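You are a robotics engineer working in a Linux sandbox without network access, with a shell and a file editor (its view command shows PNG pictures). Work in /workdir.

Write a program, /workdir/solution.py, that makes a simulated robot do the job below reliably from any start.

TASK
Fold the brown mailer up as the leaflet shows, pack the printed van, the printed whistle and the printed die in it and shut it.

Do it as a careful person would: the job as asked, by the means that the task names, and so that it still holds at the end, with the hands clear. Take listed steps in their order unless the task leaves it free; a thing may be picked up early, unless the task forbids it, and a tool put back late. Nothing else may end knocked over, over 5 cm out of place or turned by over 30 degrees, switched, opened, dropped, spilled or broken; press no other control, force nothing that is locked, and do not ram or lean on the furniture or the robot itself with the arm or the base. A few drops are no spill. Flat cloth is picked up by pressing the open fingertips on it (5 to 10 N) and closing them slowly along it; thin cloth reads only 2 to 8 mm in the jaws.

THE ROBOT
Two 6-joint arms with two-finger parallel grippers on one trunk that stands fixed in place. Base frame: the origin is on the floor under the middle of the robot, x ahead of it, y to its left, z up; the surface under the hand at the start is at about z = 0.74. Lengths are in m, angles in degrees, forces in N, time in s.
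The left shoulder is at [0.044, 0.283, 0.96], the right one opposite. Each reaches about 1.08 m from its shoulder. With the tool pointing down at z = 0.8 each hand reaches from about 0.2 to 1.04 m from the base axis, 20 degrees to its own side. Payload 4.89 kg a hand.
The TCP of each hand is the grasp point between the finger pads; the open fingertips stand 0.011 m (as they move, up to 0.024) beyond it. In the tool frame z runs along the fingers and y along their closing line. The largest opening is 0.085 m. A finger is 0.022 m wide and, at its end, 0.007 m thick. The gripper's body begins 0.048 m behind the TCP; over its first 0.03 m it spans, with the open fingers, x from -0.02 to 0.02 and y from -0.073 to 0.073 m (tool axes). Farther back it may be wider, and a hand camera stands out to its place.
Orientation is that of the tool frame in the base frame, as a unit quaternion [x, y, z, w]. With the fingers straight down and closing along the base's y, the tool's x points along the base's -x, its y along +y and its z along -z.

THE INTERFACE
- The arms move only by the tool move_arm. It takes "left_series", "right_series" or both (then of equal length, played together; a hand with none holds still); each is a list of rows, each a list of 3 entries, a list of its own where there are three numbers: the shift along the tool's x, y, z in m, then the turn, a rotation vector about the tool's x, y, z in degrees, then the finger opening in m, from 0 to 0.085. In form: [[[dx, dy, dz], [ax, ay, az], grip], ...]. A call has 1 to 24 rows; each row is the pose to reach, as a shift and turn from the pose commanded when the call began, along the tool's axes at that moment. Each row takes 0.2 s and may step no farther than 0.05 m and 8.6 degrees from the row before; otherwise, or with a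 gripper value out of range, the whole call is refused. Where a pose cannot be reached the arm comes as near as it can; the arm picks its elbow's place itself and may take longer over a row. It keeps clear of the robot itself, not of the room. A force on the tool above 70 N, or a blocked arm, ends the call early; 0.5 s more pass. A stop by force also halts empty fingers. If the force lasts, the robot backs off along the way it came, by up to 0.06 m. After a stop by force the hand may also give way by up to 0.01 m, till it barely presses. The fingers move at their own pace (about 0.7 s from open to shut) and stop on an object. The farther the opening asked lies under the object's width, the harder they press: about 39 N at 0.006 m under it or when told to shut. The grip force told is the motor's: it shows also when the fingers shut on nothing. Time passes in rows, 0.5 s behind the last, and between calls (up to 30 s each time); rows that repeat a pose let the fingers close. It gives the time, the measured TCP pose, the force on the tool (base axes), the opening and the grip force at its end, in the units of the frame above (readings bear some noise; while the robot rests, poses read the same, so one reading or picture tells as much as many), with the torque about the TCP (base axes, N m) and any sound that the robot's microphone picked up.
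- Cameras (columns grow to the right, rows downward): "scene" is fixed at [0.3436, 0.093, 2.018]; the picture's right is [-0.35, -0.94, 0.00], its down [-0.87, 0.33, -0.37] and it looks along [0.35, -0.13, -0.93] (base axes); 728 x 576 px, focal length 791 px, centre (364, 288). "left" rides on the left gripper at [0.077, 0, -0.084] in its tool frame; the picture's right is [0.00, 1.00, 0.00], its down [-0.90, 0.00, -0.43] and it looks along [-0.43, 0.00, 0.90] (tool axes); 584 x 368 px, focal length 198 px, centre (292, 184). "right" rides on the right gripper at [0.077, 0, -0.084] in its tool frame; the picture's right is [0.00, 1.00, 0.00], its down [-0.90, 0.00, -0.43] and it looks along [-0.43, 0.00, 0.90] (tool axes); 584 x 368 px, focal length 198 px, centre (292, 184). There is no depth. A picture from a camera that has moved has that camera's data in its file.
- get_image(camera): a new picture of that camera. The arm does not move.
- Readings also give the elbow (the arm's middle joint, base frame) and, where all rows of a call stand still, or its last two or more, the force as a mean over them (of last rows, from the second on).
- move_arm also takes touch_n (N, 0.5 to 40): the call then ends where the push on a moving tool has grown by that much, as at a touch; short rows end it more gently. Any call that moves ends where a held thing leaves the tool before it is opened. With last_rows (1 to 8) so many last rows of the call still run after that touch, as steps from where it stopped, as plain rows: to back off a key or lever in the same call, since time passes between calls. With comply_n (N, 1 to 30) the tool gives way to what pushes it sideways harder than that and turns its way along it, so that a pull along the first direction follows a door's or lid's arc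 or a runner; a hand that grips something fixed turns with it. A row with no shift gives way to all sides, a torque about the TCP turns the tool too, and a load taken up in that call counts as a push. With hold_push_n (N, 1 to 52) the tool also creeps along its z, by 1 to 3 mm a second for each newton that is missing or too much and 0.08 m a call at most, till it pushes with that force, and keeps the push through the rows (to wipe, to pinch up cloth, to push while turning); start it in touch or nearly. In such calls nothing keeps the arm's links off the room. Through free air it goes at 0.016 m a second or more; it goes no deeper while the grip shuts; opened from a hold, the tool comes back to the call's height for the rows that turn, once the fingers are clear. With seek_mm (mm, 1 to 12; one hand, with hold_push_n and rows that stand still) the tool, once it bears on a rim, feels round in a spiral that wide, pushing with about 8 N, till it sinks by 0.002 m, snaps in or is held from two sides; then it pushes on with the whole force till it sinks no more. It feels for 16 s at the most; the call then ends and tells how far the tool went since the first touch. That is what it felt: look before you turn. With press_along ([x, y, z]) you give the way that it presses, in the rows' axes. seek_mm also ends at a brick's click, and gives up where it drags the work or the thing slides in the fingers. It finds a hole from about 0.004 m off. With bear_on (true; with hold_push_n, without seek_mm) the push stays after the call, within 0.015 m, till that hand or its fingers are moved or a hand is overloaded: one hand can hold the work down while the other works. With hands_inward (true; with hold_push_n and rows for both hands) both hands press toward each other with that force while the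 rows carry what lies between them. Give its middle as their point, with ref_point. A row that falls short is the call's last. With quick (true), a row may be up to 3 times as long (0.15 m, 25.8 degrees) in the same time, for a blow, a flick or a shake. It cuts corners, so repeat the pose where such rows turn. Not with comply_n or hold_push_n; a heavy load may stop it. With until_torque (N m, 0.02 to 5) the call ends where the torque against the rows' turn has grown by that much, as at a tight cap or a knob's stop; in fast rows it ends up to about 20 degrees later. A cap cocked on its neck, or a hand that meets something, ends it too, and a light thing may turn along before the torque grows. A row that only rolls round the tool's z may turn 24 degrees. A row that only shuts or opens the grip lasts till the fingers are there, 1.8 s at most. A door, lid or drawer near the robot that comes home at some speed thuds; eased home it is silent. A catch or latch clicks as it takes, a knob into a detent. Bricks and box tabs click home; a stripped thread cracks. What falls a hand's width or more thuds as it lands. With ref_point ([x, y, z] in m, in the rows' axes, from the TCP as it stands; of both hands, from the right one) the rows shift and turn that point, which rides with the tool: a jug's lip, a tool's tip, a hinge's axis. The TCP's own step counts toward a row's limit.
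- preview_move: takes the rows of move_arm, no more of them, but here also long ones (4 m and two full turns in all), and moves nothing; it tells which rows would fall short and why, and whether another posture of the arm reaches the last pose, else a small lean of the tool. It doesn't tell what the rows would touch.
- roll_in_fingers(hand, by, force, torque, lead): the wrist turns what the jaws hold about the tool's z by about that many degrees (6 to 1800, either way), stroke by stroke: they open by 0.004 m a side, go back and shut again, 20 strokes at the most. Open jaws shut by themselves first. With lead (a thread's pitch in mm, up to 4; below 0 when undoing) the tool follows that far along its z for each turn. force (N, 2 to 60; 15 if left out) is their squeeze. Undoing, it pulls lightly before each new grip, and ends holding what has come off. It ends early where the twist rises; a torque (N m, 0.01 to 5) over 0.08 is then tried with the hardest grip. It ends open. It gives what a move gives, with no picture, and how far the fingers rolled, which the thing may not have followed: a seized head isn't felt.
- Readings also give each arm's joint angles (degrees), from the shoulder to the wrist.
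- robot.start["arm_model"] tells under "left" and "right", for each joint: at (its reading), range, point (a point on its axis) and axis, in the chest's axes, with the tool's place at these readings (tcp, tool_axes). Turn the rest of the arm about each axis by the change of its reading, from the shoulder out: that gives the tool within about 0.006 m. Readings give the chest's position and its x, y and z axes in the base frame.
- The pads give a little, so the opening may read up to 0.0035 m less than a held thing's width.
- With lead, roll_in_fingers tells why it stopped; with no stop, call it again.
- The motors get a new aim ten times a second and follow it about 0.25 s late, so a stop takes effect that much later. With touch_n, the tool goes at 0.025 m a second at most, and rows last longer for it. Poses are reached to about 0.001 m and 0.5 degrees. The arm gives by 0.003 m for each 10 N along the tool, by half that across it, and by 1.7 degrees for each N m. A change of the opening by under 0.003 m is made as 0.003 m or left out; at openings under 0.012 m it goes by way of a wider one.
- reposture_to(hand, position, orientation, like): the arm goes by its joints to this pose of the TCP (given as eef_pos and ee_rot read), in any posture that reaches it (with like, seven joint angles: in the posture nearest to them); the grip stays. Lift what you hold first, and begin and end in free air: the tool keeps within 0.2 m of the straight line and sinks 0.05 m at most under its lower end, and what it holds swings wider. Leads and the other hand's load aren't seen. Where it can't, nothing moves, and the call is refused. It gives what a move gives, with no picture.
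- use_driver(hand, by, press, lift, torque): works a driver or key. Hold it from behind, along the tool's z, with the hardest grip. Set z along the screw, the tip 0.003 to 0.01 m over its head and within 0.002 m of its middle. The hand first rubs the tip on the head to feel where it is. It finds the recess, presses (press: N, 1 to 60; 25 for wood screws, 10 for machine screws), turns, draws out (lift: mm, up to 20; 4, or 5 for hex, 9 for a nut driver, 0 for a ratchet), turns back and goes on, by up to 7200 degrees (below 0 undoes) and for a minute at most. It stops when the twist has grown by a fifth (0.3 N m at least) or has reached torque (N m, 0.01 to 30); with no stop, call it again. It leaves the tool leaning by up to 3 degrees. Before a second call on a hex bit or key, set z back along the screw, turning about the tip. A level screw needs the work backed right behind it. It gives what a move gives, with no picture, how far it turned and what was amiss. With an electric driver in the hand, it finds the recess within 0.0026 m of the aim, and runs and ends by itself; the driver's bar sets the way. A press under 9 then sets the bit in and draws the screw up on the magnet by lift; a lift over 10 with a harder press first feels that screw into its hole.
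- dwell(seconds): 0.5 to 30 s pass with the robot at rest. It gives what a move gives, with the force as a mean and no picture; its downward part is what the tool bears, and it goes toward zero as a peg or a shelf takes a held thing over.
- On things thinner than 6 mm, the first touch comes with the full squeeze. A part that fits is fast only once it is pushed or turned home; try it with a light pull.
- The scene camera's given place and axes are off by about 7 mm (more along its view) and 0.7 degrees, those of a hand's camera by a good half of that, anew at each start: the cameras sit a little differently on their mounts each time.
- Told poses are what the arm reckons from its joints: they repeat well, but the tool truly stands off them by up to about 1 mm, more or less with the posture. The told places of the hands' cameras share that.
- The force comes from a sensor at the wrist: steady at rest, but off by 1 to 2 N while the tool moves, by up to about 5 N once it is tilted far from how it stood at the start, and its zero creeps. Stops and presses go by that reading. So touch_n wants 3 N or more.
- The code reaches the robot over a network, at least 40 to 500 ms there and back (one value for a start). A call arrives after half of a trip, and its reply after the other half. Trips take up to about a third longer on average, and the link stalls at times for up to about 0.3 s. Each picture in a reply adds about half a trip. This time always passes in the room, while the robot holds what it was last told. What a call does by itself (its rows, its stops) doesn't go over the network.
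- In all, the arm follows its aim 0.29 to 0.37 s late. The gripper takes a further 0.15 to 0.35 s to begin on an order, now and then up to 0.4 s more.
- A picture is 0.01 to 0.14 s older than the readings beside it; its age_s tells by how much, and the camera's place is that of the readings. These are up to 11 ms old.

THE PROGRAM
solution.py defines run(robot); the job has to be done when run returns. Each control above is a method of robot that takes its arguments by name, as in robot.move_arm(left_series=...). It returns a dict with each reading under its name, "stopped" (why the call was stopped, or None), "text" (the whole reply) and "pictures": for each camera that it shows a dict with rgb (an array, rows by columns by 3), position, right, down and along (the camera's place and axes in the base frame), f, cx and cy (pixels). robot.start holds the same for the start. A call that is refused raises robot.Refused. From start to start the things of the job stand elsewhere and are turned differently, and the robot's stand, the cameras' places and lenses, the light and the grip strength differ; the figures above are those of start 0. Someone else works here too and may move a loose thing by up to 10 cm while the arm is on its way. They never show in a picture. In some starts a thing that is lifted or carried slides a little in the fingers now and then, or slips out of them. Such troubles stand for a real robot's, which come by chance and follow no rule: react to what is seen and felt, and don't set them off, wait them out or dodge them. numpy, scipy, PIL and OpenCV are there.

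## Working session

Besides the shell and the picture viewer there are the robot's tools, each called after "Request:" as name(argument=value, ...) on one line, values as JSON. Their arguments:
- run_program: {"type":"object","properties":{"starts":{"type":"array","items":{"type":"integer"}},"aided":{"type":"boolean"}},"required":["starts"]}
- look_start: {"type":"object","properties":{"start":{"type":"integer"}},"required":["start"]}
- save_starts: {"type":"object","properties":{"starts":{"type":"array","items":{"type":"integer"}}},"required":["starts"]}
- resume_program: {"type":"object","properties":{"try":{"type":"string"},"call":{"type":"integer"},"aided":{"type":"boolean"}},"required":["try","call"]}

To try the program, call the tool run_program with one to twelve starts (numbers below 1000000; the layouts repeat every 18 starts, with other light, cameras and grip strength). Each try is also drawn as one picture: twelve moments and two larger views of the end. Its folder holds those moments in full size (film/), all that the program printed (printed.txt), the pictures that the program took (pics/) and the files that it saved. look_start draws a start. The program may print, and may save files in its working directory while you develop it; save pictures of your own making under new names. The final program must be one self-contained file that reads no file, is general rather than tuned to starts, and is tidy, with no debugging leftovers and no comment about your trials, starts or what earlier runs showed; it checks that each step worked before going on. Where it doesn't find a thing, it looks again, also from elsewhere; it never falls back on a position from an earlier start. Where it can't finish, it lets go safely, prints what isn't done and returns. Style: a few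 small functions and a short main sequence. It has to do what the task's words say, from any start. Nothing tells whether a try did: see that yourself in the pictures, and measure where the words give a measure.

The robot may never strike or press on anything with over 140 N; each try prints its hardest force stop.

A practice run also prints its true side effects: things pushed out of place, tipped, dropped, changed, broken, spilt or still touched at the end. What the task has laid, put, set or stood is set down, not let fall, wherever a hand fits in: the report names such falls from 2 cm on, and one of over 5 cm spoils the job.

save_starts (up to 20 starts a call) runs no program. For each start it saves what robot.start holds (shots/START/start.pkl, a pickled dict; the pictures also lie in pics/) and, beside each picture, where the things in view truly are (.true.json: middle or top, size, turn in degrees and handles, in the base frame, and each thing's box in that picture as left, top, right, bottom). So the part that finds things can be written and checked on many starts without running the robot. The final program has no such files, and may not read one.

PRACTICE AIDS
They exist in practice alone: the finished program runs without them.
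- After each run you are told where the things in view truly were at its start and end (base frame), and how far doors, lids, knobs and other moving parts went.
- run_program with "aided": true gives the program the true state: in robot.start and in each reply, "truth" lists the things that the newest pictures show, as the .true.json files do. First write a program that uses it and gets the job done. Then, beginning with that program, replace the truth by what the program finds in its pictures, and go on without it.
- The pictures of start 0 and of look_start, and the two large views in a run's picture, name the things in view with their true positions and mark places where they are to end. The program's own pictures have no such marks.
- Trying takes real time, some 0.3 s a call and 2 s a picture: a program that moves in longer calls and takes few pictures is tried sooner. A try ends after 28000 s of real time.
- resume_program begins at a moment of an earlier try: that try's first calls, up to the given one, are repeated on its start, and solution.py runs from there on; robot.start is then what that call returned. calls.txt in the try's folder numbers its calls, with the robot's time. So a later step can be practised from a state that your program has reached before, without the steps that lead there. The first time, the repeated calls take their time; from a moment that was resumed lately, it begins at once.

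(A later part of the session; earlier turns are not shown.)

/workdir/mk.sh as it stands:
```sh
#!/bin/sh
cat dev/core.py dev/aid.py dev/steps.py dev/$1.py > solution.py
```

```bash
cd /workdir; cat dev/steps.py; cat dev/t5.py; cat dev/aid.py
```

```text
STATION = Place(80, 645)

def cage_ways(box, diagonal, swap, slack, height):
    ways = {}
    for side in HANDS:
        k = side * swap
        ways[side] = box.way((k * (131 + slack), k * diagonal * (64 + slack), height), spin=0 if swap > 0 else -180 * np.sign(box.turn))
    return ways

def cage(arms, box, goal, diagonal=1):
    arms.move({s: [cage_ways(box, diagonal, 1, 8, h)[s] for h in (60, 8)] for s in HANDS})
    level = {}
    for s in HANDS:
        arms.touch(s, 15); level[s] = arms.aim[s][2]
    log("level", level)
    places = [Place(*(box.origin + (goal.origin - box.origin) * t)[:2], box.turn + (goal.turn - box.turn) * t) for t in np.linspace(0, 1, 20)]
    arms.move({s: [cage_ways(box, diagonal, 1, 0, level[s])[s]] for s in HANDS}, step=3)
    arms.move({s: [cage_ways(p, diagonal, 1, 0, level[s])[s] for p in places] for s in HANDS}, rest=2)
    show(arms, goal, "caged")
    arms.move({s: [cage_ways(goal, diagonal, 1, 5, h)[s] for h in (level[s], level[s] + 1, 80)] for s in HANDS})

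def pushing(point, normal, lean, spin):
    """Where the shut fingertips stand when their foremost edge is on the face through `point`."""
    R = axes(lean, spin)
    return np.asarray(point) + normal * (1.5 + 11 * abs(normal @ R[:, 0]) + 4.5 * abs(normal @ R[:, 1]))

def flap_way(box, hinge, flat, angle, length, radius, lean, spin):
    """The shut fingers behind a flap that points along `flat` when unfolded and now stands at `angle`."""
    out, normal = flat * cos(angle) + Z * sin(angle), flat * sin(angle) - Z * cos(angle)
    R = axes(lean, spin)
    overhang = max(0, (length - radius) * (normal @ R[:, 2]) / max(0.3, abs(out @ R[:, 2])))
    return box.way(pushing(hinge + 1.5 * Z + radius * out, normal, lean, spin) + overhang * normal, lean, spin)

def wall_way(box, end, x, angle, lean, spin, radius=45):
    return flap_way(box, np.array([x, end * 51.5, 0]), end * Y, angle, 57, radius, lean, spin)

def table_level(arms, side, spot):
    arms.go(side, spot + np.r_[40 * Z, 0, 0, 0, 0], spot + np.r_[7 * Z, 0, 0, 0, 0])
    if not arms.touch(side, 15): raise Failed("no table")
    level = arms.aim[side][2] + 0.6
    arms.go(side, arms.shifted(side, 3 * Z), arms.shifted(side, 0.6 * Z), rest=2)
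    return level

def press_edge(arms, side, inward, force=10):
    """Slide the shut fingertips just above the table against the card's edge till they press on it."""
    zero = arms.force(side)
    for _ in range(8):
        missing = force + (arms.force(side) - zero) @ inward
        log("   missing", round(missing, 1), np.round(arms.force(side) - zero, 1), np.round(arms.measured(side, 0)[:3], 1))
        if missing < 1.5: return arms.aim[side]
        arms.go(side, arms.shifted(side, 0.33 * missing * inward), rest=2)
    raise Failed("no edge")

def arc(start, outward, radius, angle, shorter=0, lower=0):
    r = radius - shorter
    return start + np.r_[(r * cos(angle) - radius) * outward + (r * sin(angle) - lower) * Z, 0, 0, 0, 0]

def fold_back_wall(arms, box, top=168):
    lean, out = (-20, -52), box.R @ Y
    arms.move({-1: [box.way((15, -28, h), lean) for h in (60, 20)], 1: [box.way((30, 200, 60), spin=90), box.way((30, 276, 40), spin=170)]})
    arms.hold(-1, 22); show(arms, box, "hold")
    level = table_level(arms, 1, box.way((30, 276, 0), spin=170))
    start = press_edge(arms, 1, -out, 8)
    arms.go(1, *[arc(start, out, 151, a, a / 40) for a in (1, 2, 4, 7, *range(10, 35, 3))], rest=1); show(arms, box, "raised", ("scene",))
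    arms.go(1, *[arc(start, out, 151, a, s) for a, s in ((28, 0), (21, -3), (12, -8), (3, -8), (3, -2))], rest=1); show(arms, box, "let", ("scene",))
    arms.go(1, *[arc(start, out, 151, a, 1, 16) for a in range(10, 91, 4)], box.way((30, 70, 125), spin=170), box.way((30, 45, 105), spin=170), rest=1); show(arms, box, "up", ("scene",))
    arms.go(1, box.way((30, 90, 45), spin=170), box.way((30, 126, 15), spin=170), box.way((30, 126, level), spin=170), step=12, rest=2); show(arms, box, "root", ("scene",))
    start = press_edge(arms, 1, -out); show(arms, box, "pressed", ("scene",))
    arms.go(1, *[arc(start, out, 59, a, a / 25, max(0, a - 45) / 3) for a in (2, 4, 7, *range(10, 51, 4))], rest=1); show(arms, box, "50", ("scene",))
    arms.go(1, *[arc(start, out, 59, a, 2, max(0, a - 45) / 3) for a in range(54, 91, 4)], rest=1); show(arms, box, "90", ("scene",))
    way = lambda a: wall_way(box, 1, 30, a, (np.interp(a, [90, 120], [0, 10]), 0), 170)
    arms.go(1, *map(way, np.linspace(100, 145, 10)), rest=2); show(arms, box, "145", ("scene",))
    arms.go(1, *map(way, np.linspace(145, top, 6)), rest=2); show(arms, box, "top", ("scene", "left", "right"))
    arms.go(1, *[wall_way(box, 1, 30, a, (10, np.interp(a, [70, 110, 150], [30, 20, 0])), 165) for a in np.linspace(top, 70, 18)], box.way((100, 140, 60), (25, 20), 150)); show(arms, box, "free", ("scene", "left"))
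    arms.release(-1)
    arms.move({-1: [box.way((-60, -60, 120), (-20, -10))], 1: [box.way((220, 100, 150), (10, 0), 120), box.way((200, -60, 150), (10, -10), 0)]})

def fold_front_wall(arms, box, top=170):
    lean = (-22, 0)
    expect(box, bw=84, l=-2, lbe=-34, rbe=-34, fw=None, lfe=None, rfe=None)
    arms.move({-1: [box.way((-60, 0, 120), lean), box.way((0, 20, 70), lean), box.way((0, 20, 15), lean)], 1: [box.way((30, -150, h), (20, -45), 0) for h in (60, -20)]})
    arms.hold(-1, 20); show(arms, box, "hold")
    way = lambda a: wall_way(box, -1, 25, a, (20, np.interp(a, [90, 160], [-45, -30])), 0)
    arms.go(1, *map(way, range(-15, 91, 5)), rest=1); show(arms, box, "90", ("scene",))
    arms.go(1, *map(way, np.linspace(90, top, 14)), rest=2); show(arms, box, "top", ("scene",))
    arms.go(1, *map(way, np.linspace(top, 65, 18)), box.way((100, -120, 100), (10, -20))); show(arms, box, "free", ("scene",))
    expect(box, fw=84, lfe=-34, rfe=-34)
    arms.release(-1)
    arms.go(-1, box.way((0, 0, 70), lean), box.way((-100, -20, 130), (-10, -10)))

def ear_way(box, end, angle):
    """The shut fingers low behind an ear that stands at `angle` to its wall (end: -1 front, 1 back)."""
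    along, normal = np.array([cos(angle), -end * sin(angle), 0]), np.array([sin(angle), end * cos(angle), 0])
    keys = [-60, 0, 45, 90, 130, 175]
    if end > 0:
        lean = np.interp(angle, keys, [40, 40, 35, 25, 20, 12]), np.interp(angle, keys, [15, 10, 0, -12, -25, -28])
        spin = np.interp(angle, keys, [90, 90, 90, 70, 30, 0])
    else:
        lean = np.interp(angle, keys, [10, 15, 22, 25, 20, 10]), np.interp(angle, keys, [-20, -20, -15, -5, 5, 12])
        spin = np.interp(angle, keys, [0, 0, 45, 90, 90, 90]) * 0
    point = np.array([80, end * 53, 15]) + along * np.interp(angle, [20, 60], [39, 34])
    return box.way(pushing(point, normal, lean, spin), lean, spin)

def fold_ears(arms, box, top=172):
    side = box.side; k = "r" if side > 0 else "l"
    lean = (-14, 0)
    arms.move({-side: [box.way((-23, 0, h), lean, -65) for h in (130, 15)], side: [box.way((190, -40, 120), (20, -10))]})
    arms.hold(-side, 15); show(arms, box, "hold")
    for end in (1, -1):
        name = k + ("fe" if end < 0 else "be")
        first = ear_way(box, end, -60)
        arms.go(side, box.way((170, end * 70, 70), (30, 0), 45 + 45 * end), first + np.r_[box.R @ (35, end * 10, 30), 0, 0, 0, 0], first, rest=1); show(arms, box, "behind")
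        expect(box, **{name: None})
        arms.go(side, *[ear_way(box, end, a) for a in range(-50, 91, 10)], rest=1); show(arms, box, "90", ("scene",))
        arms.go(side, *[ear_way(box, end, a) for a in np.linspace(100, top, 9)], rest=2); show(arms, box, "top", ("scene", HANDS[side]))
        arms.go(side, *[ear_way(box, end, a) for a in np.linspace(top, 60, 12)], box.way((140, end * 20, 50), (30, 0), 45 + 45 * end)); show(arms, box, "free", ("scene", HANDS[side]))
        expect(box, **{name: 88})
    arms.release(-side)
    arms.move({-side: [box.way((-23, 0, 90), lean, -65), box.way((-150, -60, 150), (-10, -10))], side: [box.way((170, -60, 150), (10, -10))]})

def hold_floor(arms, box, force=18):
    """The hand across from box.side stands on the floor of the box."""
    arms.go(-box.side, *[box.way((-20, -3, h), (-14, 0), -60) for h in (130, 15)])
    arms.hold(-box.side, force)

def leave_floor(arms, box):
    arms.release(-box.side)
    arms.go(-box.side, box.way((-20, -3, 100), (-14, 0), -60), box.way((-150, -60, 170), (-10, -10)))

def square_walls(arms, box):
    side = box.side
    back = lambda a: wall_way(box, 1, 45, a, (15, 28), 0)
    front = lambda a: wall_way(box, -1, 45, a, (15, -20), 0)
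    arms.go(side, box.way((190, 120, 110), (20, 15)), box.way((60, 125, 50), (15, 28)), *map(back, (50, 60, 70, 80, 90, 90, 90, 70, 50)), box.way((60, 125, 50), (15, 28)), box.way((190, 120, 110), (20, 15)))
    arms.go(side, box.way((150, -100, 110), (15, -10)), *map(front, (50, 60, 70, 80, 90, 90, 90, 70, 50)), box.way((150, -100, 110), (15, -10)))

def astride(box, x, z, lean, gap):
    """The open fingers lean outward, and the tip of the outer one is at (x, z)."""
    return box.way((x - gap / 2 * cos(lean), 0, z + gap / 2 * sin(lean)), (lean, 0), 0, gap)

def raise_side_flap(arms, box):
    side, out = box.side, box.R @ X; k = "r" if side > 0 else "l"
    expect(box, bw=84, l=-2, fw=81, lbe=88, rbe=88, lfe=90, rfe=90, **{k + n: None for n in ("ow", "wt", "iw")})
    table_level(arms, side, box.way((220, -22, 0), spin=90))
    start = press_edge(arms, side, -out, 8)
    arms.go(side, *[arc(start, out, 60, a, a / 30) for a in (2, 5, *range(10, 51, 5))], rest=1); show(arms, box, "raised", ("scene",))
    arms.go(side, *[arc(start, out, 60, a, s) for a, s in ((40, 0), (30, -4), (20, -10))], box.way((220, -10, 12), (15, 0), 90)); show(arms, box, "let", ("scene",))
    def scoop(a):
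        r = np.interp(a, [10, 35, 100], [119, 110, 104])
        return box.way((83.3 + r * cos(a) + 9, -10, max(6, r * sin(a) - 14)), (np.interp(a, [10, 60], [15, 25]), 0), 90)
    arms.go(side, *map(scoop, range(10, 41, 5)), rest=1); show(arms, box, "40", ("scene",))
    arms.go(side, *map(scoop, range(45, 81, 5)), rest=1); show(arms, box, "80", ("scene",))
    arms.go(side, *map(scoop, range(85, 111, 5)), rest=1); show(arms, box, "110", ("scene",))
    arms.go(side, *map(scoop, range(100, 49, -10)), box.way((185, -10, 75), (25, 0), 90)); show(arms, box, "back", ("scene",))

def roll_side_wall(arms, box):
    side = box.side; k = "r" if side > 0 else "l"
    arms.go(side, box.way((185, 0, 70), (30, 0), 0), astride(box, 195, 25, 40, 70), astride(box, 160, 22, 50, 68))
    arms.go(side, astride(box, 85, 22, 50, 68), step=15, rest=2); show(arms, box, "astride", ("scene",))
    arms.go(side, *[astride(box, 85, 22, *a) for a in ((45, 56), (35, 45), (25, 34))], astride(box, 85, 22, 12, 22), rest=2); show(arms, box, "12", ("scene",))
    arms.go(side, astride(box, 85, 23, 0, 14), box.way((80, 0, 23)), rest=5); show(arms, box, "shut", ("scene",))
    arms.go(side, box.way((80, 0, 23), gap=20), box.way((80, 0, 72), gap=20), box.way((79.5, 0, 72)), rest=3)
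    expect(box, **{k + n: 90 for n in ("ow", "wt", "iw")})
    arms.touch(side, 20); show(arms, box, "top", ("scene",))
    arms.go(side, arms.shifted(side, -10 * Z), step=3, rest=3); show(arms, box, "pressed", ("scene",))
    arms.go(side, box.way((80, 0, 80)), box.way((170, -60, 150), (10, -10)))

def pinch_lid(arms, box):
    """The hand across from box.side holds the lid upright."""
    side = -box.side
    at = lambda z, gap: box.way((0, 54, z), spin=-90, gap=gap)
    arms.go(side, box.way((-100, 0, 235), spin=-45, gap=60), box.way((0, 66, 235), spin=-90, gap=60), box.way((0, 66, 190), spin=-90, gap=60), at(190, 40), at(146, 30), step=25)
    arms.go(side, at(146, 0), rest=4)

def wing_way(box, angle):
    along, normal = np.array([cos(angle), -sin(angle), 0]), np.array([sin(angle), cos(angle), 0])
    keys = [-30, 0, 45, 90, 130, 180]
    lean = np.interp(angle, keys, [45, 45, 48, 48, 40, 28]), np.interp(angle, keys, [10, 8, 0, -15, -30, -40])
    return box.way(pushing(np.array([72, 54, 118]) + 36 * along, normal, lean, 0), lean, 0)

def fold_wing(arms, box, top=177):
    side = box.side; k = "r" if side > 0 else "l"
    expect(box, l=0, tf=0)
    pinch_lid(arms, box); show(arms, box, "pinched", ("scene",), (-side,))
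    first = wing_way(box, -30)
    arms.go(side, box.way((170, 40, 130), (35, 0)), first + np.r_[box.R @ (40, 5, 0), 0, 0, 0, 0], first)
    expect(box, **{k + "lw": None})
    arms.go(side, *[wing_way(box, a) for a in range(-20, 91, 10)], rest=1); show(arms, box, "90", ("scene",))
    arms.go(side, *[wing_way(box, a) for a in np.linspace(100, top, 9)], rest=2); show(arms, box, "top", ("scene", HANDS[side]))
    arms.go(side, *[wing_way(box, a) for a in np.linspace(top, 65, 12)], box.way((170, -40, 150), (20, -10))); show(arms, box, "free", ("scene",))
    expect(box, **{k + "lw": 93})

def leave_lid(arms, box):
    arms.go(-box.side, box.way((0, 54, 146), spin=-90, gap=30), box.way((0, 54, 235), spin=-90, gap=30), box.way((-170, -30, 235), (-10, -10)))

def lid_corner(lid):
    return np.array([0, 51.5 - 99.6 * sin(lid), 59.5 + 99.6 * cos(lid)])

def tuck_direction(lid, tuck):
    return np.array([0, -sin(lid + tuck), cos(lid + tuck)])

def crease_tuck(arms, box):
    side = -box.side
    at = lambda lid, tuck, r, gap: box.way(lid_corner(lid) + r * tuck_direction(lid, tuck), (0, -lid - tuck), -90, gap)
    arms.go(box.side, *[box.way((81, -10, h), (15, 0), 0) for h in (130, 75)])
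    arms.hold(box.side, 20); show(arms, box, "hold")
    expect(box, tf=None, l=None, llw=None, rlw=None)
    arms.go(side, box.way((0, 54, 146), spin=-90, gap=20), at(0, 0, 12, 20), at(0, 0, 12, 0), rest=4); show(arms, box, "tuck", ("scene",), (side,))
    arms.go(side, *[at(-t * 0.3, t, 12, 0) for t in range(10, 121, 10)], rest=2); show(arms, box, "creased", ("scene",), (side,))
    arms.go(side, *[at(-t * 0.3 + 5, t, 12, 0) for t in range(110, 59, -10)], at(-13, 60, 12, 30), at(-13, 60, 75, 30), rest=2); show(arms, box, "let", ("scene",), (side,))

def corner_way(box, lid, tuck, on_lid=28, on_tuck=28):
    """One fingertip on the back of the lid and the other on the back of the tuck flap."""
    a = lid_corner(lid) + on_lid * np.array([0, sin(lid), -cos(lid)]) + 1.5 * np.array([0, cos(lid), sin(lid)])
    b = lid_corner(lid) + on_tuck * tuck_direction(lid, tuck) + 1.5 * np.array([0, cos(lid + tuck), sin(lid + tuck)])
    return box.way((a + b) / 2, (0, np.degrees(np.arctan2(b[2] - a[2], a[1] - b[1]))), -90, np.linalg.norm(a - b))

def shut_lid(arms, box):
    side = -box.side
    early = lambda l: box.way(lid_corner(l) + (0, -20, 4), (0, 25), -90, 50)
    arms.go(side, box.way((0, 20, 240), (0, -20), -90, 50), box.way((0, 85, 200), (0, 15), -90, 50), *map(early, (-28, -15, 0, 15)), corner_way(box, 35, 68), rest=2); show(arms, box, "35", ("scene", HANDS[side]), (side,))
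    arms.go(side, corner_way(box, 45, 80), corner_way(box, 50, 100), corner_way(box, 53, 116), step=15, rest=3); show(arms, box, "53", ("scene", HANDS[side]), (side,))
    arms.go(side, corner_way(box, 60, 116), corner_way(box, 66, 115), corner_way(box, 72, 112, 28, 24), step=15, rest=2); show(arms, box, "72", ("scene", HANDS[side]), (side,))
    arms.go(side, box.way((0, -20, 120), (0, -10), -90, 45), box.way((0, -30, 120), (0, 0), -90, 0), rest=3); show(arms, box, "off", ("scene", HANDS[side]), (side,))
    arms.go(side, box.way((0, -34, 75), (0, 0), -90), step=10, rest=2); show(arms, box, "75", ("scene",), (side,))
    arms.go(side, box.way((0, -36, 58), (0, 0), -90), step=4, rest=3); show(arms, box, "home", ("scene",), (side,))
    arms.go(side, box.way((0, -36, 110), (0, 0), -90), box.way((-150, -60, 170), (-10, -10)))
    arms.release(box.side)
    arms.go(box.side, box.way((170, -60, 170), (10, -10))); show(arms, box, "end", ("scene", "left", "right"))
@guarded
def run(arms):
    box = Place(80.5, 648.5)
    expect(box, bw=88, l=-7, fw=88, lbe=88, rbe=90, lfe=90, rfe=90, row=90, rwt=90, riw=90)
    arms.go(1, box.way((80, 0, 80)), box.way((170, -60, 150), (10, -10)))
    leave_floor(arms, box)
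    left = box.seen_from(-1)
    hold_floor(arms, left)
    raise_side_flap(arms, left)
    roll_side_wall(arms, left)
    leave_floor(arms, left)
    show(arms, box, "sides", ("scene",))
    fold_wing(arms, box)
    leave_lid(arms, box)
    fold_wing(arms, left)
    crease_tuck(arms, left)
    shut_lid(arms, left)
np.set_printoptions(suppress=True, linewidth=220)
def log(*a):
    with open("log.txt", "a") as f: print(*a, file=f)
def true_place(arms, name="brown mailer"):
    m = arms.T[name]; return Place(-m["centre"][1] * 1000, m["centre"][0] * 1000, wrap(m["yaw"] + 90))
def show(arms, box, tag, cams=(), sides=None):
    sides = sides or (box.side,)
    o = f"[{arms.n}] {tag} t={arms.reply['clock']}"
    for s in sides:
        m = arms.measured(s, arms.aim[s][6])
        o += f" |{HANDS[s][0]} {np.round(box.seen_from(1).local(m[:3]))} e={np.round(m[:3] - arms.aim[s][:3], 1)} F={np.round(arms.force(s))} w={arms.read(s, 'grip_width') * 1000:.1f}"
    extra = [l for l in arms.reply["text"].split("\n") if l and not l.startswith(("left", "right", "chest", "clock", "hardest press", "stops so far"))]
    log(o, [e[:150] for e in extra] if extra else "")
    n = arms.n
    for c in cams: arms.picture(c)
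    if cams:
        m = arms.T["brown mailer"]
        log("     ", " ".join("".join(w[0] for w in k.split()) + f"={t['now']:.0f}" + ("" if t["n"] > n else "?") for k, t in sorted(arms.T.items()) if "now" in t and abs(t["now"]) > 0.5), "|", m["centre"], m["yaw"], m["tilt"], "" if m["n"] > n else "?")
def guarded(f):
    def run(robot):
        arms = Arms(robot)
        try: f(arms)
        except Failed as e:
            log("FAILED", arms.n, e, arms.reply["left_joint angles"], arms.reply["right_joint angles"]); show(arms, true_place(arms), "end", ("scene", "left", "right"))
    return run
STATE = {}
def expect(box, **k): STATE.update(k, box=box)
```

```bash
cd /workdir; cat dev/dry.py; cat dev/model.py; cat dev/kin.py; cat dev/r1.py; cat last.sh; cat dev/mont.py
```

```text
"""Dry run of solution.py: kinematics only (reach, joint limits, arm-arm clearance, table clearance)."""
import sys, os, pickle, numpy as np, json
sys.path.insert(0, "/workdir/dev")
from kin import *
import model
ns = {}
class Fake:
    class Refused(Exception): pass
    def __init__(s, start=11):
        s.start = pickle.load(open(f"/workdir/shots/{start}/start.pkl", "rb"))
        s.truth = json.load(open(f"/workdir/shots/{start}/pics/000_scene.true.json"))["things"]
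        s.start["truth"] = s.truth; s.n = 0; s.t = 0
        s.q = {h: np.radians(np.array(s.start[h + "_joint angles"])[IDX]) for h in ARMS}; s.g = {h: 0.085 for h in ARMS}
        s.cmd = {h: (np.array(s.start[h + "_eef_pos"]), Rot.from_quat(s.start[h + "_ee_rot"]).as_matrix()) for h in ARMS}
    def reply(s, stopped=None):
        r = {"clock": round(s.t, 1), "stopped": stopped, "text": "", "truth": s.truth, "pictures": s.start["pictures"]}
        for h in ARMS:
            j = np.zeros(7); j[IDX] = np.degrees(s.q[h])
            r.update({h + "_eef_pos": s.cmd[h][0], h + "_ee_rot": Rot.from_matrix(s.cmd[h][1]).as_quat(), h + "_wrist_force": s.fake_force(h), h + "_grip_width": s.g[h], h + "_joint angles": j})
        return r
    def fake_force(s, h):
        p, R = s.cmd[h]; old = getattr(s, "old_" + h, p); setattr(s, "old_" + h, p); d = p - old
        return -d / np.linalg.norm(d) * 12 if 0.0025 < np.linalg.norm(d) < 0.0036 else np.zeros(3)
    def get_image(s, camera): s.n += 1; return s.reply()
    def move_arm(s, left_series=None, right_series=None, **kw):
        s.n += 1; ser = {h: v for h, v in (("left", left_series), ("right", right_series)) if v}
        base = dict(s.cmd); worst = (1, 0, 0); notes = {}; stopped = None
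        for i in range(len(next(iter(ser.values())))):
            s.t += 0.2
            for h, rows in ser.items():
                d, a, g = rows[i]; p0, R0 = base[h]; p, R = p0 + R0 @ d, R0 @ Rot.from_rotvec(a, degrees=True).as_matrix()
                if np.linalg.norm(p - s.cmd[h][0]) > 0.05 or np.degrees(Rot.from_matrix(R.T @ s.cmd[h][1]).magnitude()) > 8.6: notes["step"] = i
                s.q[h], e, ea = ARMS[h].ik(s.q[h], p, R); s.cmd[h] = (p, R); s.g[h] = g; q = np.degrees(s.q[h])
                if e > 0.001 or ea > 0.5: notes[h + " short"] = (i, round(e * 1000), round(ea), np.round(q))
                elif q[2] < 12 or abs(q[5]) > 171 or not 15 < q[4] < 165: notes[h + " limit"] = (i, np.round(q))
                c, r, nm = ARMS[h].spheres(s.q[h], g); low = np.where(c[:, 0] + r > 0.585, c[:, 2] - r - 0.74, 1); low[[n == "pad" for n in nm]] = 1
                if (c[:, 1] - r).min() < -0.61: notes["wall"] = (i, round((c[:, 1] - r).min(), 3))
                if low.min() < 0.002: notes[h + " low"] = (i, nm[low.argmin()], round(low.min() * 1000))
                if ns.get("STATE"):
                    pts = ns["STATE"]["box"].seen_from(1).local((c - [0, 0, 0.74]) @ ns["TO_BASE"] * 1000); keep = np.array([n not in ("fore", "w1", "w2") for n in nm])
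                    for pn, dist in model.distances(pts[keep], ns["STATE"]).items():
                        dist = dist - r[keep] * 1000; names = np.array(nm)[keep]
                        if pn == "floor" or ns["STATE"].get(pn, 0) == 0: dist[(names == "pad") | (names == "finger")] = 9
                        key = h[0] + ">" + pn
                        if dist.min() < min(1, notes.get(key, (0, 9))[1]): notes[key] = (i, round(dist.min()), str(names[dist.argmin()]))
                if "touch_n" in kw and p[2] < p0[2] - 1e-3 and p[2] + 0.0242 * R[2, 2] - 0.011 * abs(R[2, 0]) < 0.7405:
                    s.cmd[h] = (p + [0, 0, 0.741 - (p[2] + 0.0242 * R[2, 2] - 0.011 * abs(R[2, 0]))], R); stopped = "touch"; notes.pop(h + " low", None)
            worst = min(worst, clearance(s.q["left"], s.g["left"], s.q["right"], s.g["right"]))
            if stopped: break
        if "touch_n" in kw: stopped = "touch"
        if worst[0] < 0.025: notes["arms"] = (round(worst[0] * 1000), *worst[1:])
        if notes: print(s.n, str(notes).replace("'", "").replace("array", "").replace("  ", " "))
        return s.reply(stopped)
if __name__ == "__main__":
    os.makedirs("/tmp/dry", exist_ok=True); src = open("/workdir/solution.py").read(); os.chdir("/tmp/dry")
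    for f in ("log.txt", "texts.txt"): open(f, "w").close()
    exec(src, ns); ns["run"](Fake(int(sys.argv[1]) if len(sys.argv) > 1 else 11))
    print(" ".join(" ".join(l.split()[:2]) for l in open("log.txt") if l.startswith(("[", "FAIL"))))
import numpy as np, cv2
from scipy.spatial.transform import Rotation
def Rm(v): return Rotation.from_rotvec(np.asarray(v, float), degrees=True).as_matrix()
# name: parent, pivot (x, y), axis, outline
P = {"floor": (None, None, None, [(-83, -51.5), (83, -51.5), (83, 51.5), (-83, 51.5)]),
     "fw": ("floor", (0, -51.5), (-1, 0), [(-80, -51.5), (80, -51.5), (80, -108.5), (-80, -108.5)]),
     "bw": ("floor", (0, 51.5), (1, 0), [(-80, 51.5), (80, 51.5), (80, 109.5), (-80, 109.5)]),
     "l": ("bw", (0, 109.5), (1, 0), [(-72, 109.5), (72, 109.5), (72, 209), (-72, 209)]),
     "tf": ("l", (0, 209), (1, 0), [(-66.5, 209), (66.5, 209), (66.5, 245), (50, 260.5), (-50, 260.5), (-66.5, 245)])}
for s, k in ((1, "r"), (-1, "l")):
    m = lambda pts: [(s * x, y) for x, y in pts]
    P[k + "fe"] = ("fw", (s * 80, 0), (0, -s), m([(80, -54.5), (126.5, -55.5), (126.5, -91), (101, -105), (80, -107)]))
    P[k + "be"] = ("bw", (s * 80, 0), (0, -s), m([(80, 54.5), (126.5, 55.5), (126.5, 92), (101, 106), (80, 108)]))
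    P[k + "ow"] = ("floor", (s * 83.3, 0), (0, -s), m([(83.3, -53), (141.3, -53), (141.3, 53), (83.3, 53)]))
    P[k + "wt"] = (k + "ow", (s * 141.3, 0), (0, -s), m([(141.3, -51), (148.1, -51), (148.1, 51), (141.3, 51)]))
    P[k + "iw"] = (k + "wt", (s * 148.1, 0), (0, -s), m([(148.1, -49), (204.5, -46), (204.5, 46), (148.1, 49)]))
    P[k + "lw"] = ("l", (s * 72, 0), (0, -s), m([(72, 111.5), (80, 113.5), (90, 119.5), (100, 128), (110, 140), (119.5, 153), (119.5, 186), (72, 202)]))
def frames(ang):
    F = {"floor": (np.eye(3), np.array([0, 0, 1.5]))}
    for n, (par, piv, ax, _) in P.items():
        if par is None: continue
        R0, t0 = F[par]; R = Rm(np.r_[ax, 0] * (ang.get(n) or 0)); p = np.r_[piv, 0.]
        F[n] = (R0 @ R, t0 + R0 @ (p - R @ p))
    return F
def distances(pts, ang):
    out = {}
    for n, (R, t) in frames(ang).items():
        if n in ang and ang[n] is None: continue
        q = (pts - t) @ R; poly = np.array(P[n][3], np.float32)
        d = np.array([max(0, -cv2.pointPolygonTest(poly, (float(a), float(b)), True)) for a, b in q[:, :2]])
        out[n] = np.hypot(d, q[:, 2]) - 1.5
    return out
"""Offline arm model: FK, IK, capsules, and a dry-run robot."""
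import numpy as np, pickle
from scipy.spatial.transform import Rotation as Rot
S0 = pickle.load(open("/workdir/shots/11/start.pkl", "rb"))
IDX = [0, 1, 3, 4, 5, 6]
class Arm:
    def __init__(s, m):
        s.q0 = np.radians(np.array(m["at"])[IDX]); s.rng = np.radians(np.array(m["range"])[IDX])
        s.pt = np.array(m["point"])[IDX] + [0, 0, 0.96]; s.ax = np.array(m["axis"])[IDX]; s.ax /= np.linalg.norm(s.ax, axis=1)[:, None]
        s.tcp = np.array(m["tcp"]) + [0, 0, 0.96]; s.R = Rot.from_matrix(np.array(m["tool_axes"]).T).as_matrix()
    def fk(s, q):
        R = np.eye(3); t = np.zeros(3); P = []; A = []
        Rs = Rot.from_rotvec(s.ax * (q - s.q0)[:, None]).as_matrix()
        for i in range(6):
            P.append(R @ s.pt[i] + t); A.append(R @ s.ax[i])
            t = R @ (s.pt[i] - Rs[i] @ s.pt[i]) + t; R = R @ Rs[i]
        return R @ s.tcp + t, R @ s.R, np.array(P), np.array(A)
    def ik(s, q, p, R, it=25):
        q = q.copy()
        for _ in range(it):
            pp, RR, P, A = s.fk(q)
            e = np.r_[p - pp, Rot.from_matrix(R @ RR.T).as_rotvec()]
            if np.abs(e).max() < 2e-5: break
            J = np.vstack([np.cross(A, pp - P).T, A.T])
            dq = J.T @ np.linalg.solve(J @ J.T + 1e-5 * np.eye(6), e)
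            q = np.clip(q + dq * min(1, 0.3 / np.abs(dq).max()), s.rng[:, 0], s.rng[:, 1])
        return q, np.linalg.norm(e[:3]), np.degrees(np.linalg.norm(e[3:]))
    def spheres(s, q, g):
        """(centre, radius, name) spheres approximating wrist and gripper"""
        p, R, P, A = s.fk(q); out = []
        def cap(a, b, r, nm):
            n = int(np.linalg.norm(np.array(b) - a) / (0.6 * r)) + 1
            for k in range(n + 1): out.append((np.array(a) + (np.array(b) - a) * k / n, r, nm))
        w1 = P[3]; w2 = P[4]; w3 = w2 + A[4] * ((P[5] - w2) @ A[4]); d = (w2 - w1) / np.linalg.norm(w2 - w1); e = (w3 - w2) / np.linalg.norm(w3 - w2)
        cap(P[2], w1, 0.042, "fore"); cap(w1 - 0.02 * d, w2, 0.045, "w1"); cap(w2 - 0.02 * e, w3, 0.045, "w2")
        T = lambda x, y, z: p + R @ np.array([x, y, z]) / 1000
        cap(w3 - 0.02 * R[:, 2], T(0, 0, -150), 0.042, "w3"); cap(T(0, 0, -150), T(0, 0, -85), 0.0375, "palm")
        cap(T(77, 0, -100), T(77, 0, -112), 0.024, "cam"); cap(T(35, 0, -125), T(70, 0, -115), 0.01, "stalk")
        cap(T(-48, 0, -110), T(-48, 0, -130), 0.018, "block")
        u = g / 0.085; w = g * 500; tip = 11 + 13.2 * np.sqrt(max(0, 1 - u * u)) ** 1.3
        for sg in (-1, 1):
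            for x in (-7, 0, 7): cap(T(x, sg * (w + 2.2), tip - 4), T(x, sg * (w + 4), tip - 35), 0.004, "pad")
            cap(T(0, sg * (w + 7), tip - 12), T(0, sg * (w + 8), tip - 40), 0.007, "finger")
            cap(T(0, sg * (w + 10), tip - 44), T(0, sg * (w + 22), tip - 52), 0.011, "link")
            cap(T(0, sg * (w + 22), tip - 52), T(0, sg * (53 + 8 * u), -64 - 22 * u), 0.012, "link")
            for x in (-12, 12): cap(T(x, sg * (w + 8), tip - 44), T(x, sg * 13, -77), 0.0075, "knuckle")
        return np.array([o[0] for o in out]), np.array([o[1] for o in out]), [o[2] for o in out]
ARMS = {h: Arm(S0["arm_model"][h]) for h in ("left", "right")}
def clearance(ql, gl, qr, gr):
    a, ra, na = ARMS["left"].spheres(ql, gl); b, rb, nb = ARMS["right"].spheres(qr, gr)
    D = np.linalg.norm(a[:, None] - b[None], axis=2) - ra[:, None] - rb[None]
    i, j = np.unravel_index(D.argmin(), D.shape); return D[i, j], na[i], nb[j]
if __name__ == "__main__":
    for h, A in ARMS.items():
        p, R, P, ax = A.fk(A.q0); print(h, np.round(P, 3), np.round(p, 3))
    A = ARMS["right"]; DOWN = np.diag([-1., 1, -1])
    for z in (0.764, 0.85, 0.95):
        row = []
        for y in (0.15, 0.05, -0.05, -0.15, -0.3, -0.42):
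            q = A.q0
            for x in np.arange(0.6, 1.2, 0.005):
                q, e, a = A.ik(q, np.array([x, y, z]), DOWN, 60)
                if e > 1e-3 or q[2] < np.radians(12): break
            row.append(round(float(x), 3))
        print(z, row)
import sys,glob,json; sys.path.insert(0,'dev')
from lib import *; from rect import proj
def load(f):
    j=json.load(open(f[:-4]+'.json')); print(j) if 0 else 0
    p={k:(np.array(v) if isinstance(v,list) else v) for k,v in j.items()}; p['rgb']=cv2.imread(f)[...,::-1].copy(); return p
c=np.array([0.7633,0.0272,0.743]); M=rot(Z,-88.3)
def rect(p,x0,x1,y0,y1,res):
    xs=np.arange(x0,x1,res); ys=np.arange(y1,y0,-res); Xg,Yg=np.meshgrid(xs,ys)
    P=c+np.dstack([Xg,Yg,0*Xg])@M.T/1000
    uv=proj(p,P).astype(np.float32)-0.5
    im=cv2.remap(p['rgb'],uv[...,0],uv[...,1],cv2.INTER_CUBIC)
    return im
if __name__=='__main__':
    pics=[load(f) for f in sorted(glob.glob('runs/014_start11/pics/*_right.png'))]
    ims=[rect(p,-230,230,-130,280,1) for p in pics]
    cv2.imwrite('v/a.png',np.vstack([np.hstack(ims[i:i+3]) for i in (0,3,6)])[...,::-1])
#!/bin/sh
d=$(ls -d runs/* | tail -1); echo $d; [ "$d" = "$(cat /tmp/lastrun 2>/dev/null)" ] && { echo "(no new run)"; exit; }; echo $d > /tmp/lastrun; cut -c1-${1:-240} $d/log.txt; tail -5 $d/printed.txt
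import sys
from PIL import Image, ImageDraw
# mont.py out cols scale files...  (file may be name@x0,y0,x1,y1)
out,cols,sc=sys.argv[1],int(sys.argv[2]),float(sys.argv[3])
ims=[]
for f in sys.argv[4:]:
    n,*c=f.split('@'); im=Image.open(n).convert('RGB')
    if c: im=im.crop(tuple(int(v) for v in c[0].split(',')))
    im=im.resize((int(im.width*sc),int(im.height*sc)),Image.LANCZOS)
    ImageDraw.Draw(im).text((3,3),n.split('/')[-1],fill=(255,255,0)); ims.append(im)
w=max(i.width for i in ims);h=max(i.height for i in ims)
W=Image.new('RGB',(w*cols,h*((len(ims)+cols-1)//cols)))
for k,i in enumerate(ims): W.paste(i,(w*(k%cols),h*(k//cols)))
W.save(out)
```

```bash
cd /workdir; sed -i 's/box.way((81, -10, h), (15, 0), 0) for h in (130, 75)/box.way((81, -10, h), (24, -5), 0) for h in (130, 75)/' dev/steps.py; ./mk.sh t5; python dev/dry.py | cut -c1-250
```

```text
5 {r>bw: (0, 1, link), r>l: (0, -1, link), r>rwt: (0, 0, link), r>riw: (0, 0, link), r>rlw: (0, -1, link)}
6 {r>l: (4, 1, link)}
28 {l>lbe: (2, -5, pad), l>lfe: (2, -3, pad), arms: (20, link, block)}
30 {l>lbe: (0, 0, pad), arms: (13, link, block)}
31 {l>low: (0, -4, pad), l>lwt: (0, -4, pad), l>liw: (0, -5, pad), arms: (14, link, block)}
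33 {l>low: (6, -5, finger), l>lwt: (2, -5, finger), l>liw: (6, -5, pad), l>lfe: (3, -1, pad), l>lbe: (6, -3, pad), arms: (14, link, block)}
35 {l>low: (0, 0, pad), l>lwt: (0, 0, pad), l>liw: (0, 0, pad), arms: (15, link, block)}
39 {l>tf: (21, -8, knuckle)}
40 {l>tf: (5, -12, link)}
45 {arms: (24, link, link)}
48 {arms: (24, link, link)}
50 {l>tf: (0, -12, link)}
51 {r>tf: (22, -8, knuckle)}
52 {r>tf: (5, -12, link)}
57 {arms: (24, link, link)}
60 {arms: (24, link, link)}
63 {l>lfe: (0, -2, pad), l>low: (0, -5, pad), l>lwt: (0, -5, pad), l>liw: (0, -3, finger)}
64 {l>lfe: (0, -2, pad), l>low: (0, -5, pad), l>lwt: (4, -5, pad), l>liw: (4, -3, finger)}
67 {arms: (-3, link, block)}
68 {arms: (-3, link, block)}
70 {arms: (8, link, block)}
86 {arms: (19, link, block)}
89 {l>low: (0, -4, pad), l>lwt: (0, -4, pad), l>liw: (0, -1, pad)}
[11] raised [13] let [15] 40 [17] 80 [19] 110 [21] back [24] astride [26] 12 [28] shut [31] top [33] pressed [37] sides [40] pinched [43] 90 [45] top [48] free [52] pinched [55] 90 [57] top [60] free [64] hold [65] tuck [68] creased [70] let [72] 35 
```

```bash
cd /workdir; grep -n "81, -10" dev/steps.py; sed -i 's/box.way((81, -10, h), (24, -5), 0) for h in (130, 75)/box.way((81, 5, h), (32, 0), 0) for h in (130, 75)/' dev/steps.py; ./mk.sh t5; python dev/dry.py | cut -c1-250 | tail -9
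```

```text
205:    arms.go(box.side, *[box.way((81, -10, h), (24, -5), 0) for h in (130, 75)])
52 {r>tf: (5, -12, link)}
57 {arms: (24, link, link)}
60 {arms: (24, link, link)}
63 {l>lbe: (0, 0, pad), l>low: (0, -5, pad), l>lwt: (0, -5, pad), l>liw: (0, -2, finger)}
64 {l>lbe: (4, 0, pad), l>low: (4, -5, pad), l>lwt: (0, -5, pad), l>liw: (0, -2, finger)}
67 {arms: (23, link, block)}
68 {arms: (23, link, block)}
89 {l>low: (0, -4, pad), l>lwt: (0, -4, pad), l>liw: (0, 0, pad)}
[11] raised [13] let [15] 40 [17] 80 [19] 110 [21] back [24] astride [26] 12 [28] shut [31] top [33] pressed [37] sides [40] pinched [43] 90 [45] top [48] free [52] pinched [55] 90 [57] top [60] free [64] hold [65] tuck [68] creased [70] let [72] 35 
```

Request:
resume_program(try="028_start11", call=163, aided=true)

```text
start 11: the program ran to its end; ended at 447 s after 96 calls; force stops 0; side effects: none; picture: runs/029_start11/film.png
truly, at the start (base frame, m): brown mailer middle [0.763, 0.027, 0.741], turned -89.0 degrees; printed van middle [0.847, -0.341, 0.75], turned -175.0 degrees; brown mailer inside top [0.767, 0.027, 0.743], turned -89.0 degrees; printed whistle middle [0.988, -0.289, 0.748], turned -148.0 degrees; printed die middle [0.934, 0.219, 0.75], turned 23.0 degrees; brown mailer left front ear middle [0.682, 0.128, 0.741], turned to -0.0 degrees (shut 90.0, open 0.0); brown mailer left inner wall middle [0.759, 0.204, 0.741], turned to -0.0 degrees (shut 90.0, open 0.0); brown mailer left wall top middle [0.76, 0.172, 0.741], turned to -0.0 degrees (shut 90.0, open 0.0); nozzle middle [0.775, 0.335, 0.761], turned -90.0 degrees; brown mailer left outer wall middle [0.761, 0.14, 0.741], turned to -0.0 degrees (shut 90.0, open 0.0); nozzle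 holder middle [0.771, 0.335, 0.749], turned -90.0 degrees; brown mailer right inner wall middle [0.768, -0.149, 0.741], turned to -0.0 degrees (shut 90.0, open 0.0); brown mailer front wall middle [0.683, 0.025, 0.741], turned to 0.0 degrees (shut 90.0, open 0.0); brown mailer right wall top middle [0.767, -0.118, 0.741], turned to -0.0 degrees (shut 90.0, open 0.0); brown mailer left back ear middle [0.84, 0.132, 0.741], turned to 0.0 degrees (shut 90.0, open 0.0); silicone sock middle [0.715, 0.47, 0.757], turned 0.0 degrees
truly, at the end (base frame, m): printed van middle [0.847, -0.341, 0.75], turned -175.0 degrees; printed whistle middle [0.988, -0.289, 0.748], turned -148.0 degrees; printed die middle [0.934, 0.219, 0.75], turned 23.0 degrees; brown mailer right wall top middle [0.652, -0.17, 0.8], turned to 89.0 degrees (shut 90.0, open 0.0); brown mailer left wall top middle [0.651, -0.01, 0.8], turned to 88.2 degrees (shut 90.0, open 0.0); brown mailer right lid wing middle [0.653, -0.161, 0.777], turned to 91.2 degrees (shut 90.0, open 0.0); brown mailer right outer wall middle [0.652, -0.173, 0.771], turned to 89.5 degrees (shut 90.0, open 0.0); brown mailer right inner wall middle [0.652, -0.166, 0.771], turned to 90.3 degrees (shut 90.0, open 0.0); brown mailer left outer wall middle [0.651, -0.006, 0.771], turned to 89.5 degrees (shut 90.0, open 0.0); brown mailer left lid wing middle [0.653, -0.019, 0.777], turned to 92.8 degrees (shut 90.0, open 0.0); brown mailer left inner wall middle [0.651, -0.013, 0.772], turned to 91.1 degrees (shut 90.0, open 0.0); brown mailer lid middle [0.653, -0.09, 0.798], turned to 91.1 degrees (shut 90.0, open 0.0); brown mailer tuck flap middle [0.603, -0.09, 0.772], turned to 88.4 degrees (shut 90.0, open 0.0); brown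 mailer front wall middle [0.6, -0.09, 0.77], turned to 89.5 degrees (shut 90.0, open 0.0); brown mailer back wall middle [0.703, -0.09, 0.771], turned to 90.2 degrees (shut 90.0, open 0.0); nozzle middle [0.775, 0.335, 0.761], turned -90.0 degrees
truly, parts that move: brown mailer left front ear turns from 90 (shut) to 0 (open) degrees: -0 at the start, -0 to 91 on the way, 89.4 at the end; brown mailer left inner wall turns from 90 (shut) to 0 (open) degrees: -0 at the start, -0 to 109.6 on the way, 91.1 at the end; brown mailer left wall top turns from 90 (shut) to 0 (open) degrees: -0 at the start, -0 to 89 on the way, 88.2 at the end; brown mailer left outer wall turns from 90 (shut) to 0 (open) degrees: -0 at the start, -0.1 to 90.4 on the way, 89.5 at the end; brown mailer right inner wall turns from 90 (shut) to 0 (open) degrees: -0 at the start, -0 to 108.8 on the way, 90.3 at the end; brown mailer front wall turns from 90 (shut) to 0 (open) degrees: 0 at the start, 0 to 89.5 on the way, 89.5 at the end; brown mailer right wall top turns from 90 (shut) to 0 (open) degrees: -0 at the start, -0 to 89.2 on the way, 89 at the end; brown mailer left back ear turns from 90 (shut) to 0 (open) degrees: 0 at the start, 0 to 90 on the way, 89.4 at the end
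```

```bash
cd /workdir; ./last.sh 330
```

```text
runs/029_start11
   missing 8.0 [0. 0. 0.] [-139.1  625.4    0.3]
   missing 7.6 [-0.4  0.   0.2] [-136.1  625.6    0.9]
   missing 7.7 [-0.3  0.   0.1] [-133.6  625.3    0.2]
   missing 2.7 [-5.3  1.3  0.1] [-133.3  625.4    0.4]
   missing 0.0 [-8.  -0.5  0.6] [-133.2  625.3    0.3]
[14] raised t=312.5 |l [-191.  -23.   48.] e=[-1.9  0.4  2.4] F=[-6. -0.  5.] w=0.0 
      bw=88 fw=88 lbe=85? lfe=91? liw=43 lwt=12 l=-7 rbe=89 rfe=89 riw=90 row=90 rwt=89 | [0.649, -0.081, 0.741] -89.0 0 
[16] let t=314.6 |l [-220.  -10.   12.] e=[-0.1  0.4  0. ] F=[-0. -1.  1.] w=0.0 
      bw=88 fw=88 lbe=85? lfe=91 liw=18 l=-7 rbe=89 rfe=89 riw=90 row=90 rwt=89 | [0.649, -0.081, 0.741] -89.0 0 
[18] 40 t=317.0 |l [-176.  -10.   57.] e=[-0.1 -0.2  0.1] F=[-2. -1.  0.] w=0.0 
      bw=88 fw=88 lbe=85? lfe=91? liw=37 low=16 lwt=11 l=-7 rbe=89 rfe=89 riw=90 row=90 rwt=89 | [0.649, -0.081, 0.741] -89.0 0 
[20] 80 t=319.7 |l [-111.  -10.   91.] e=[-0.5 -0.1  0.8] F=[-2.  0.  2.] w=0.0 
      bw=88 fw=88 lbe=85? lfe=91? liw=40 low=59 lwt=12 l=-7? rbe=89 rfe=89 riw=90 row=90 rwt=89 | [0.649, -0.081, 0.741] -89.0 0 
[22] 110 t=321.9 |l [-57. -10.  85.] e=[-0.6 -0.4  0.9] F=[-2. -2.  3.] w=0.0 
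      bw=88 fw=88 lbe=85? lfe=91? liw=42 low=90 lwt=14 l=-7? rbe=89 rfe=89 riw=90 row=90 rwt=89 | [0.649, -0.081, 0.741] -89.0 0 
[24] back t=324.3 |l [-185.  -11.   75.] e=[ 0.1 -0.5  0.1] F=[-0. -0.  1.] w=0.0 
      bw=88 fw=89 lbe=85? lfe=91 liw=20 low=90? lwt=1 l=-7 rbe=89 rfe=89 riw=90 row=90 rwt=89 | [0.649, -0.081, 0.741] -89.0 0 
[27] astride t=331.5 |l [-63.  -0.  49.] e=[ 0.2 -0.3  1.1] F=[-2.  0.  4.] w=69.1 
      bw=88 fw=89 lbe=90 lfe=91 liw=40 low=90 lwt=34 l=-7? rbe=89? rfe=89 riw=90 row=90 rwt=89 | [0.649, -0.081, 0.741] -89.0 0 
[29] 12 t=334.1 |l [-74.  -0.  26.] e=[ 0.6 -0.2  1.4] F=[ 1. -1.  3.] w=22.7 
      bw=88? fw=89 lbe=89 lfe=89 liw=81 low=88 lwt=78 l=-7? rbe=89 rfe=89 riw=90 row=90 rwt=89 | [0.649, -0.081, 0.741] -89.0 0 
[31] shut t=336.6 |l [-79.  -0.  25.] e=[ 1.  -0.1  1.9] F=[ 2. -0.  4.] w=9.6 
      bw=88 fw=89 lbe=90 lfe=90 liw=110 low=90 lwt=70 l=-7? rbe=89? rfe=89 riw=90 row=90 rwt=89 | [0.649, -0.081, 0.741] -89.0 0 
[34] top t=342.5 |l [-79.  -0.  62.] e=[0. 0. 0.] F=[-1. -0.  1.] w=0.0 ['heard: click', "stopped in row 1 (left hand): the force on the tool changed by as much as was asked; the commanded pose now lies on the row's line, as far along as th"]
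      bw=88 fw=89 lbe=89 lfe=90? liw=99 low=90 lwt=80 l=-7? rbe=89 rfe=89 riw=90 row=90 rwt=89 | [0.649, -0.081, 0.741] -89.0 0 
[36] pressed t=344.7 |l [-78.  -0.  61.] e=[1.  0.3 8.3] F=[ 0. -5. 17.] w=0.0 
      bw=89 fw=89 lbe=90 lfe=90? liw=90 low=90 lwt=89 l=-7? rbe=89 rfe=89 riw=90 row=90 rwt=89 | [0.649, -0.081, 0.741] -89.0 0 
[40] sides t=351.4 |r [150. -60. 170.] e=[ 0.1 -0.4  0.3] F=[ 0. -0.  1.] w=0.0 
      bw=89? fw=89? lbe=89 lfe=89 liw=90 low=90 lwt=89 l=-7? rbe=89? rfe=89 riw=90 row=90 rwt=89 | [0.649, -0.081, 0.741] -89.0 0 
[43] pinched t=359.2 |l [  0.  55. 146.] e=[0.1 0.9 0.5] F=[ 0. -1.  3.] w=2.9 
      bw=89 fw=89? lbe=89 lfe=89? liw=90 low=90? lwt=89 rbe=89 rfe=89? riw=90 row=90? rwt=89 | [0.651, -0.081, 0.742] -90.0 0 
[46] 90 t=365.2 |r [ 78.  18. 119.] e=[ 0.3 -0.1  0.5] F=[1. 0. 1.] w=0.0 
      bw=89 fw=89? lbe=89? lfe=89? liw=90? low=90? lwt=89 rbe=89 rfe=89 riw=90 rlw=88 row=90 rwt=89 | [0.65, -0.08, 0.742] -90.0 0 
[48] top t=368.2 |r [ 37.  40. 119.] e=[ 0.1 -1.3  1. ] F=[ 0. -3.  1.] w=0.0 
      bw=89 fw=89 lbe=89? lfe=89? liw=90? low=90? lwt=89? l=1 rbe=89 rfe=89 riw=90 rlw=171 row=90 rwt=89 | [0.651, -0.08, 0.742] -90.0 1 
[51] free t=372.6 |r [170. -40. 150.] e=[ 0.1 -0.1  0.3] F=[-0. -0.  1.] w=0.0 
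      bw=89 fw=89? lbe=89 lfe=89? liw=90 low=90? lwt=89 rbe=89 rfe=89? riw=90 rlw=91 row=90? rwt=89 | [0.651, -0.081, 0.742] -90.0 0 
[55] pinched t=386.8 |r [  0.  53. 147.] e=[ 0.1 -0.6  0.7] F=[ 0. -0.  1.] w=2.9 
      bw=90 fw=89? lbe=89 lfe=89? liw=90 low=90? lwt=89 l=1 rbe=89 rfe=89? riw=90 rlw=91 row=90? rwt=89 | [0.65, -0.081, 0.741] -90.0 0 
[58] 90 t=392.8 |l [-78.  19. 118.] e=[-0.8  0.7 -0.2] F=[-2.  1.  4.] w=0.0 
      bw=90 fw=89? lbe=89 lfe=89 liw=90 llw=87 low=90 lwt=89 rbe=89? rfe=89? riw=90? rlw=91 row=90? rwt=89 | [0.649, -0.082, 0.742] -89.0 0 
[60] top t=395.8 |l [-38.  41. 118.] e=[-0.9 -0.4 -0. ] F=[-4. -3.  3.] w=0.0 
      bw=90 fw=89 lbe=89 lfe=89 liw=90 llw=172 low=90 lwt=89 l=1 rbe=89? rfe=89? riw=90? rlw=91 row=90? rwt=89 tf=-1 | [0.653, -0.081, 0.742] -90.0 0 
[63] free t=400.1 |l [-170.  -39.  151.] e=[-0.3  0.9  0.6] F=[-0.  1.  1.] w=0.0 
      bw=90 fw=89? lbe=89? lfe=89? liw=90 llw=93 low=90 lwt=89 l=1 rbe=89? rfe=89? riw=90 rlw=91 row=90 rwt=89 | [0.651, -0.08, 0.742] -90.0 0 
[67] hold t=405.5 |l [-81.   6.  60.] e=[0. 0. 0.] F=[-2. -4. 19.] w=0.0 
[68] tuck t=409.3 |r [ -0.  50. 172.] e=[-0.1 -1.2  1.4] F=[0. 0. 2.] w=2.9 
      bw=90 fw=90 lbe=89? lfe=90 liw=90 llw=93 low=90 lwt=89 l=2 rbe=89? rfe=89? riw=90? rlw=91 row=90? rwt=89 tf=-2 | [0.651, -0.081, 0.741] -90.0 0 
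[71] creased t=416.0 |r [ -0.  97. 144.] e=[-0.3 -1.2  2.5] F=[ 0. -1.  5.] w=2.9 
      bw=89 fw=90 lbe=89? lfe=90 liw=90 llw=93 low=90 lwt=89 l=-32 rbe=89? rfe=89? riw=90? rlw=91 row=90? rwt=89 tf=118 | [0.651, -0.081, 0.741] -90.0 0 
[73] let t=420.9 |r [ -1.  18. 209.] e=[-0.5 -0.9  0.9] F=[-1. -1.  0.] w=30.4 
      bw=90 fw=90 lbe=89? lfe=90 liw=90 llw=93 low=90 lwt=89 l=-7 rbe=89? rfe=89? riw=90? rlw=91 row=90? rwt=89 tf=59 | [0.651, -0.081, 0.741] -90.0 0 
[75] 35 t=426.4 |r [ -1. -12. 129.] e=[-0.6 -1.1  1.1] F=[-0.  1.  1.] w=47.4 
      bw=90 fw=90 lbe=89? lfe=90 liw=90 llw=93 low=90 lwt=89 l=36 rbe=89? rfe=89? riw=90? rlw=91 row=90? rwt=89 tf=62 | [0.651, -0.081, 0.741] -90.0 0 
[78] 53 t=429.5 |r [ -0. -21. 100.] e=[-0.3 -1.6  2. ] F=[-0. -3.  3.] w=32.0 
      bw=90 fw=90 lbe=89? lfe=90 liw=90 llw=93 low=90 lwt=89 l=54 rbe=89? rfe=89? riw=90? rlw=91 row=90? rwt=89 tf=104 | [0.651, -0.082, 0.741] -90.0 0 
[81] 72 t=431.7 |r [ -0. -30.  76.] e=[-0.3 -0.5  1.6] F=[-1. -1.  3.] w=32.0 
      bw=90? fw=90 lbe=89? lfe=90 liw=90 llw=93 low=90 lwt=89 l=71 rbe=89? rfe=89 riw=90 rlw=91 row=90? rwt=89 tf=102 | [0.651, -0.082, 0.741] -90.0 0 
[84] off t=434.6 |r [  0. -30. 121.] e=[ 0.1 -0.3  0.7] F=[-0. -0.  0.] w=0.0 
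      bw=90 fw=90 lbe=89? lfe=90 liw=90 llw=93 low=90 lwt=89 l=71 rbe=89? rfe=89? riw=90? rlw=91 row=90? rwt=89 tf=102 | [0.651, -0.082, 0.741] -90.0 0 
[87] 75 t=436.9 |r [ -0. -34.  76.] e=[-0.3 -0.3  0.9] F=[-0.  1.  2.] w=0.0 
      bw=90? fw=90 lbe=89? lfe=90 liw=90 llw=93 low=90 lwt=89 l=80 rbe=89? rfe=89? riw=90 rlw=91 row=90? rwt=89 tf=97 | [0.651, -0.082, 0.741] -90.0 0 
[89] home t=439.4 |r [ -0. -36.  59.] e=[-0.  -0.4  0.6] F=[ 0. -1.  2.] w=0.0 
      bw=90? fw=90 lbe=89? lfe=90 liw=90 llw=93 low=90 lwt=89 l=91 rbe=89? rfe=89? riw=90 rlw=91 row=90? rwt=89 tf=88 | [0.651, -0.082, 0.741] -90.0 0 
[93] end t=446.7 |l [-170.  -61.  169.] e=[-0.1 -1.2 -0.9] F=[ 0. -0.  1.] w=0.0 
      bw=90 fw=90 lbe=89? lfe=89 liw=91 llw=93 low=90 lwt=88 l=91 rbe=89? rfe=89? riw=90 rlw=91 row=90 rwt=89 tf=88 | [0.651, -0.09, 0.741] -90.0 0 
```

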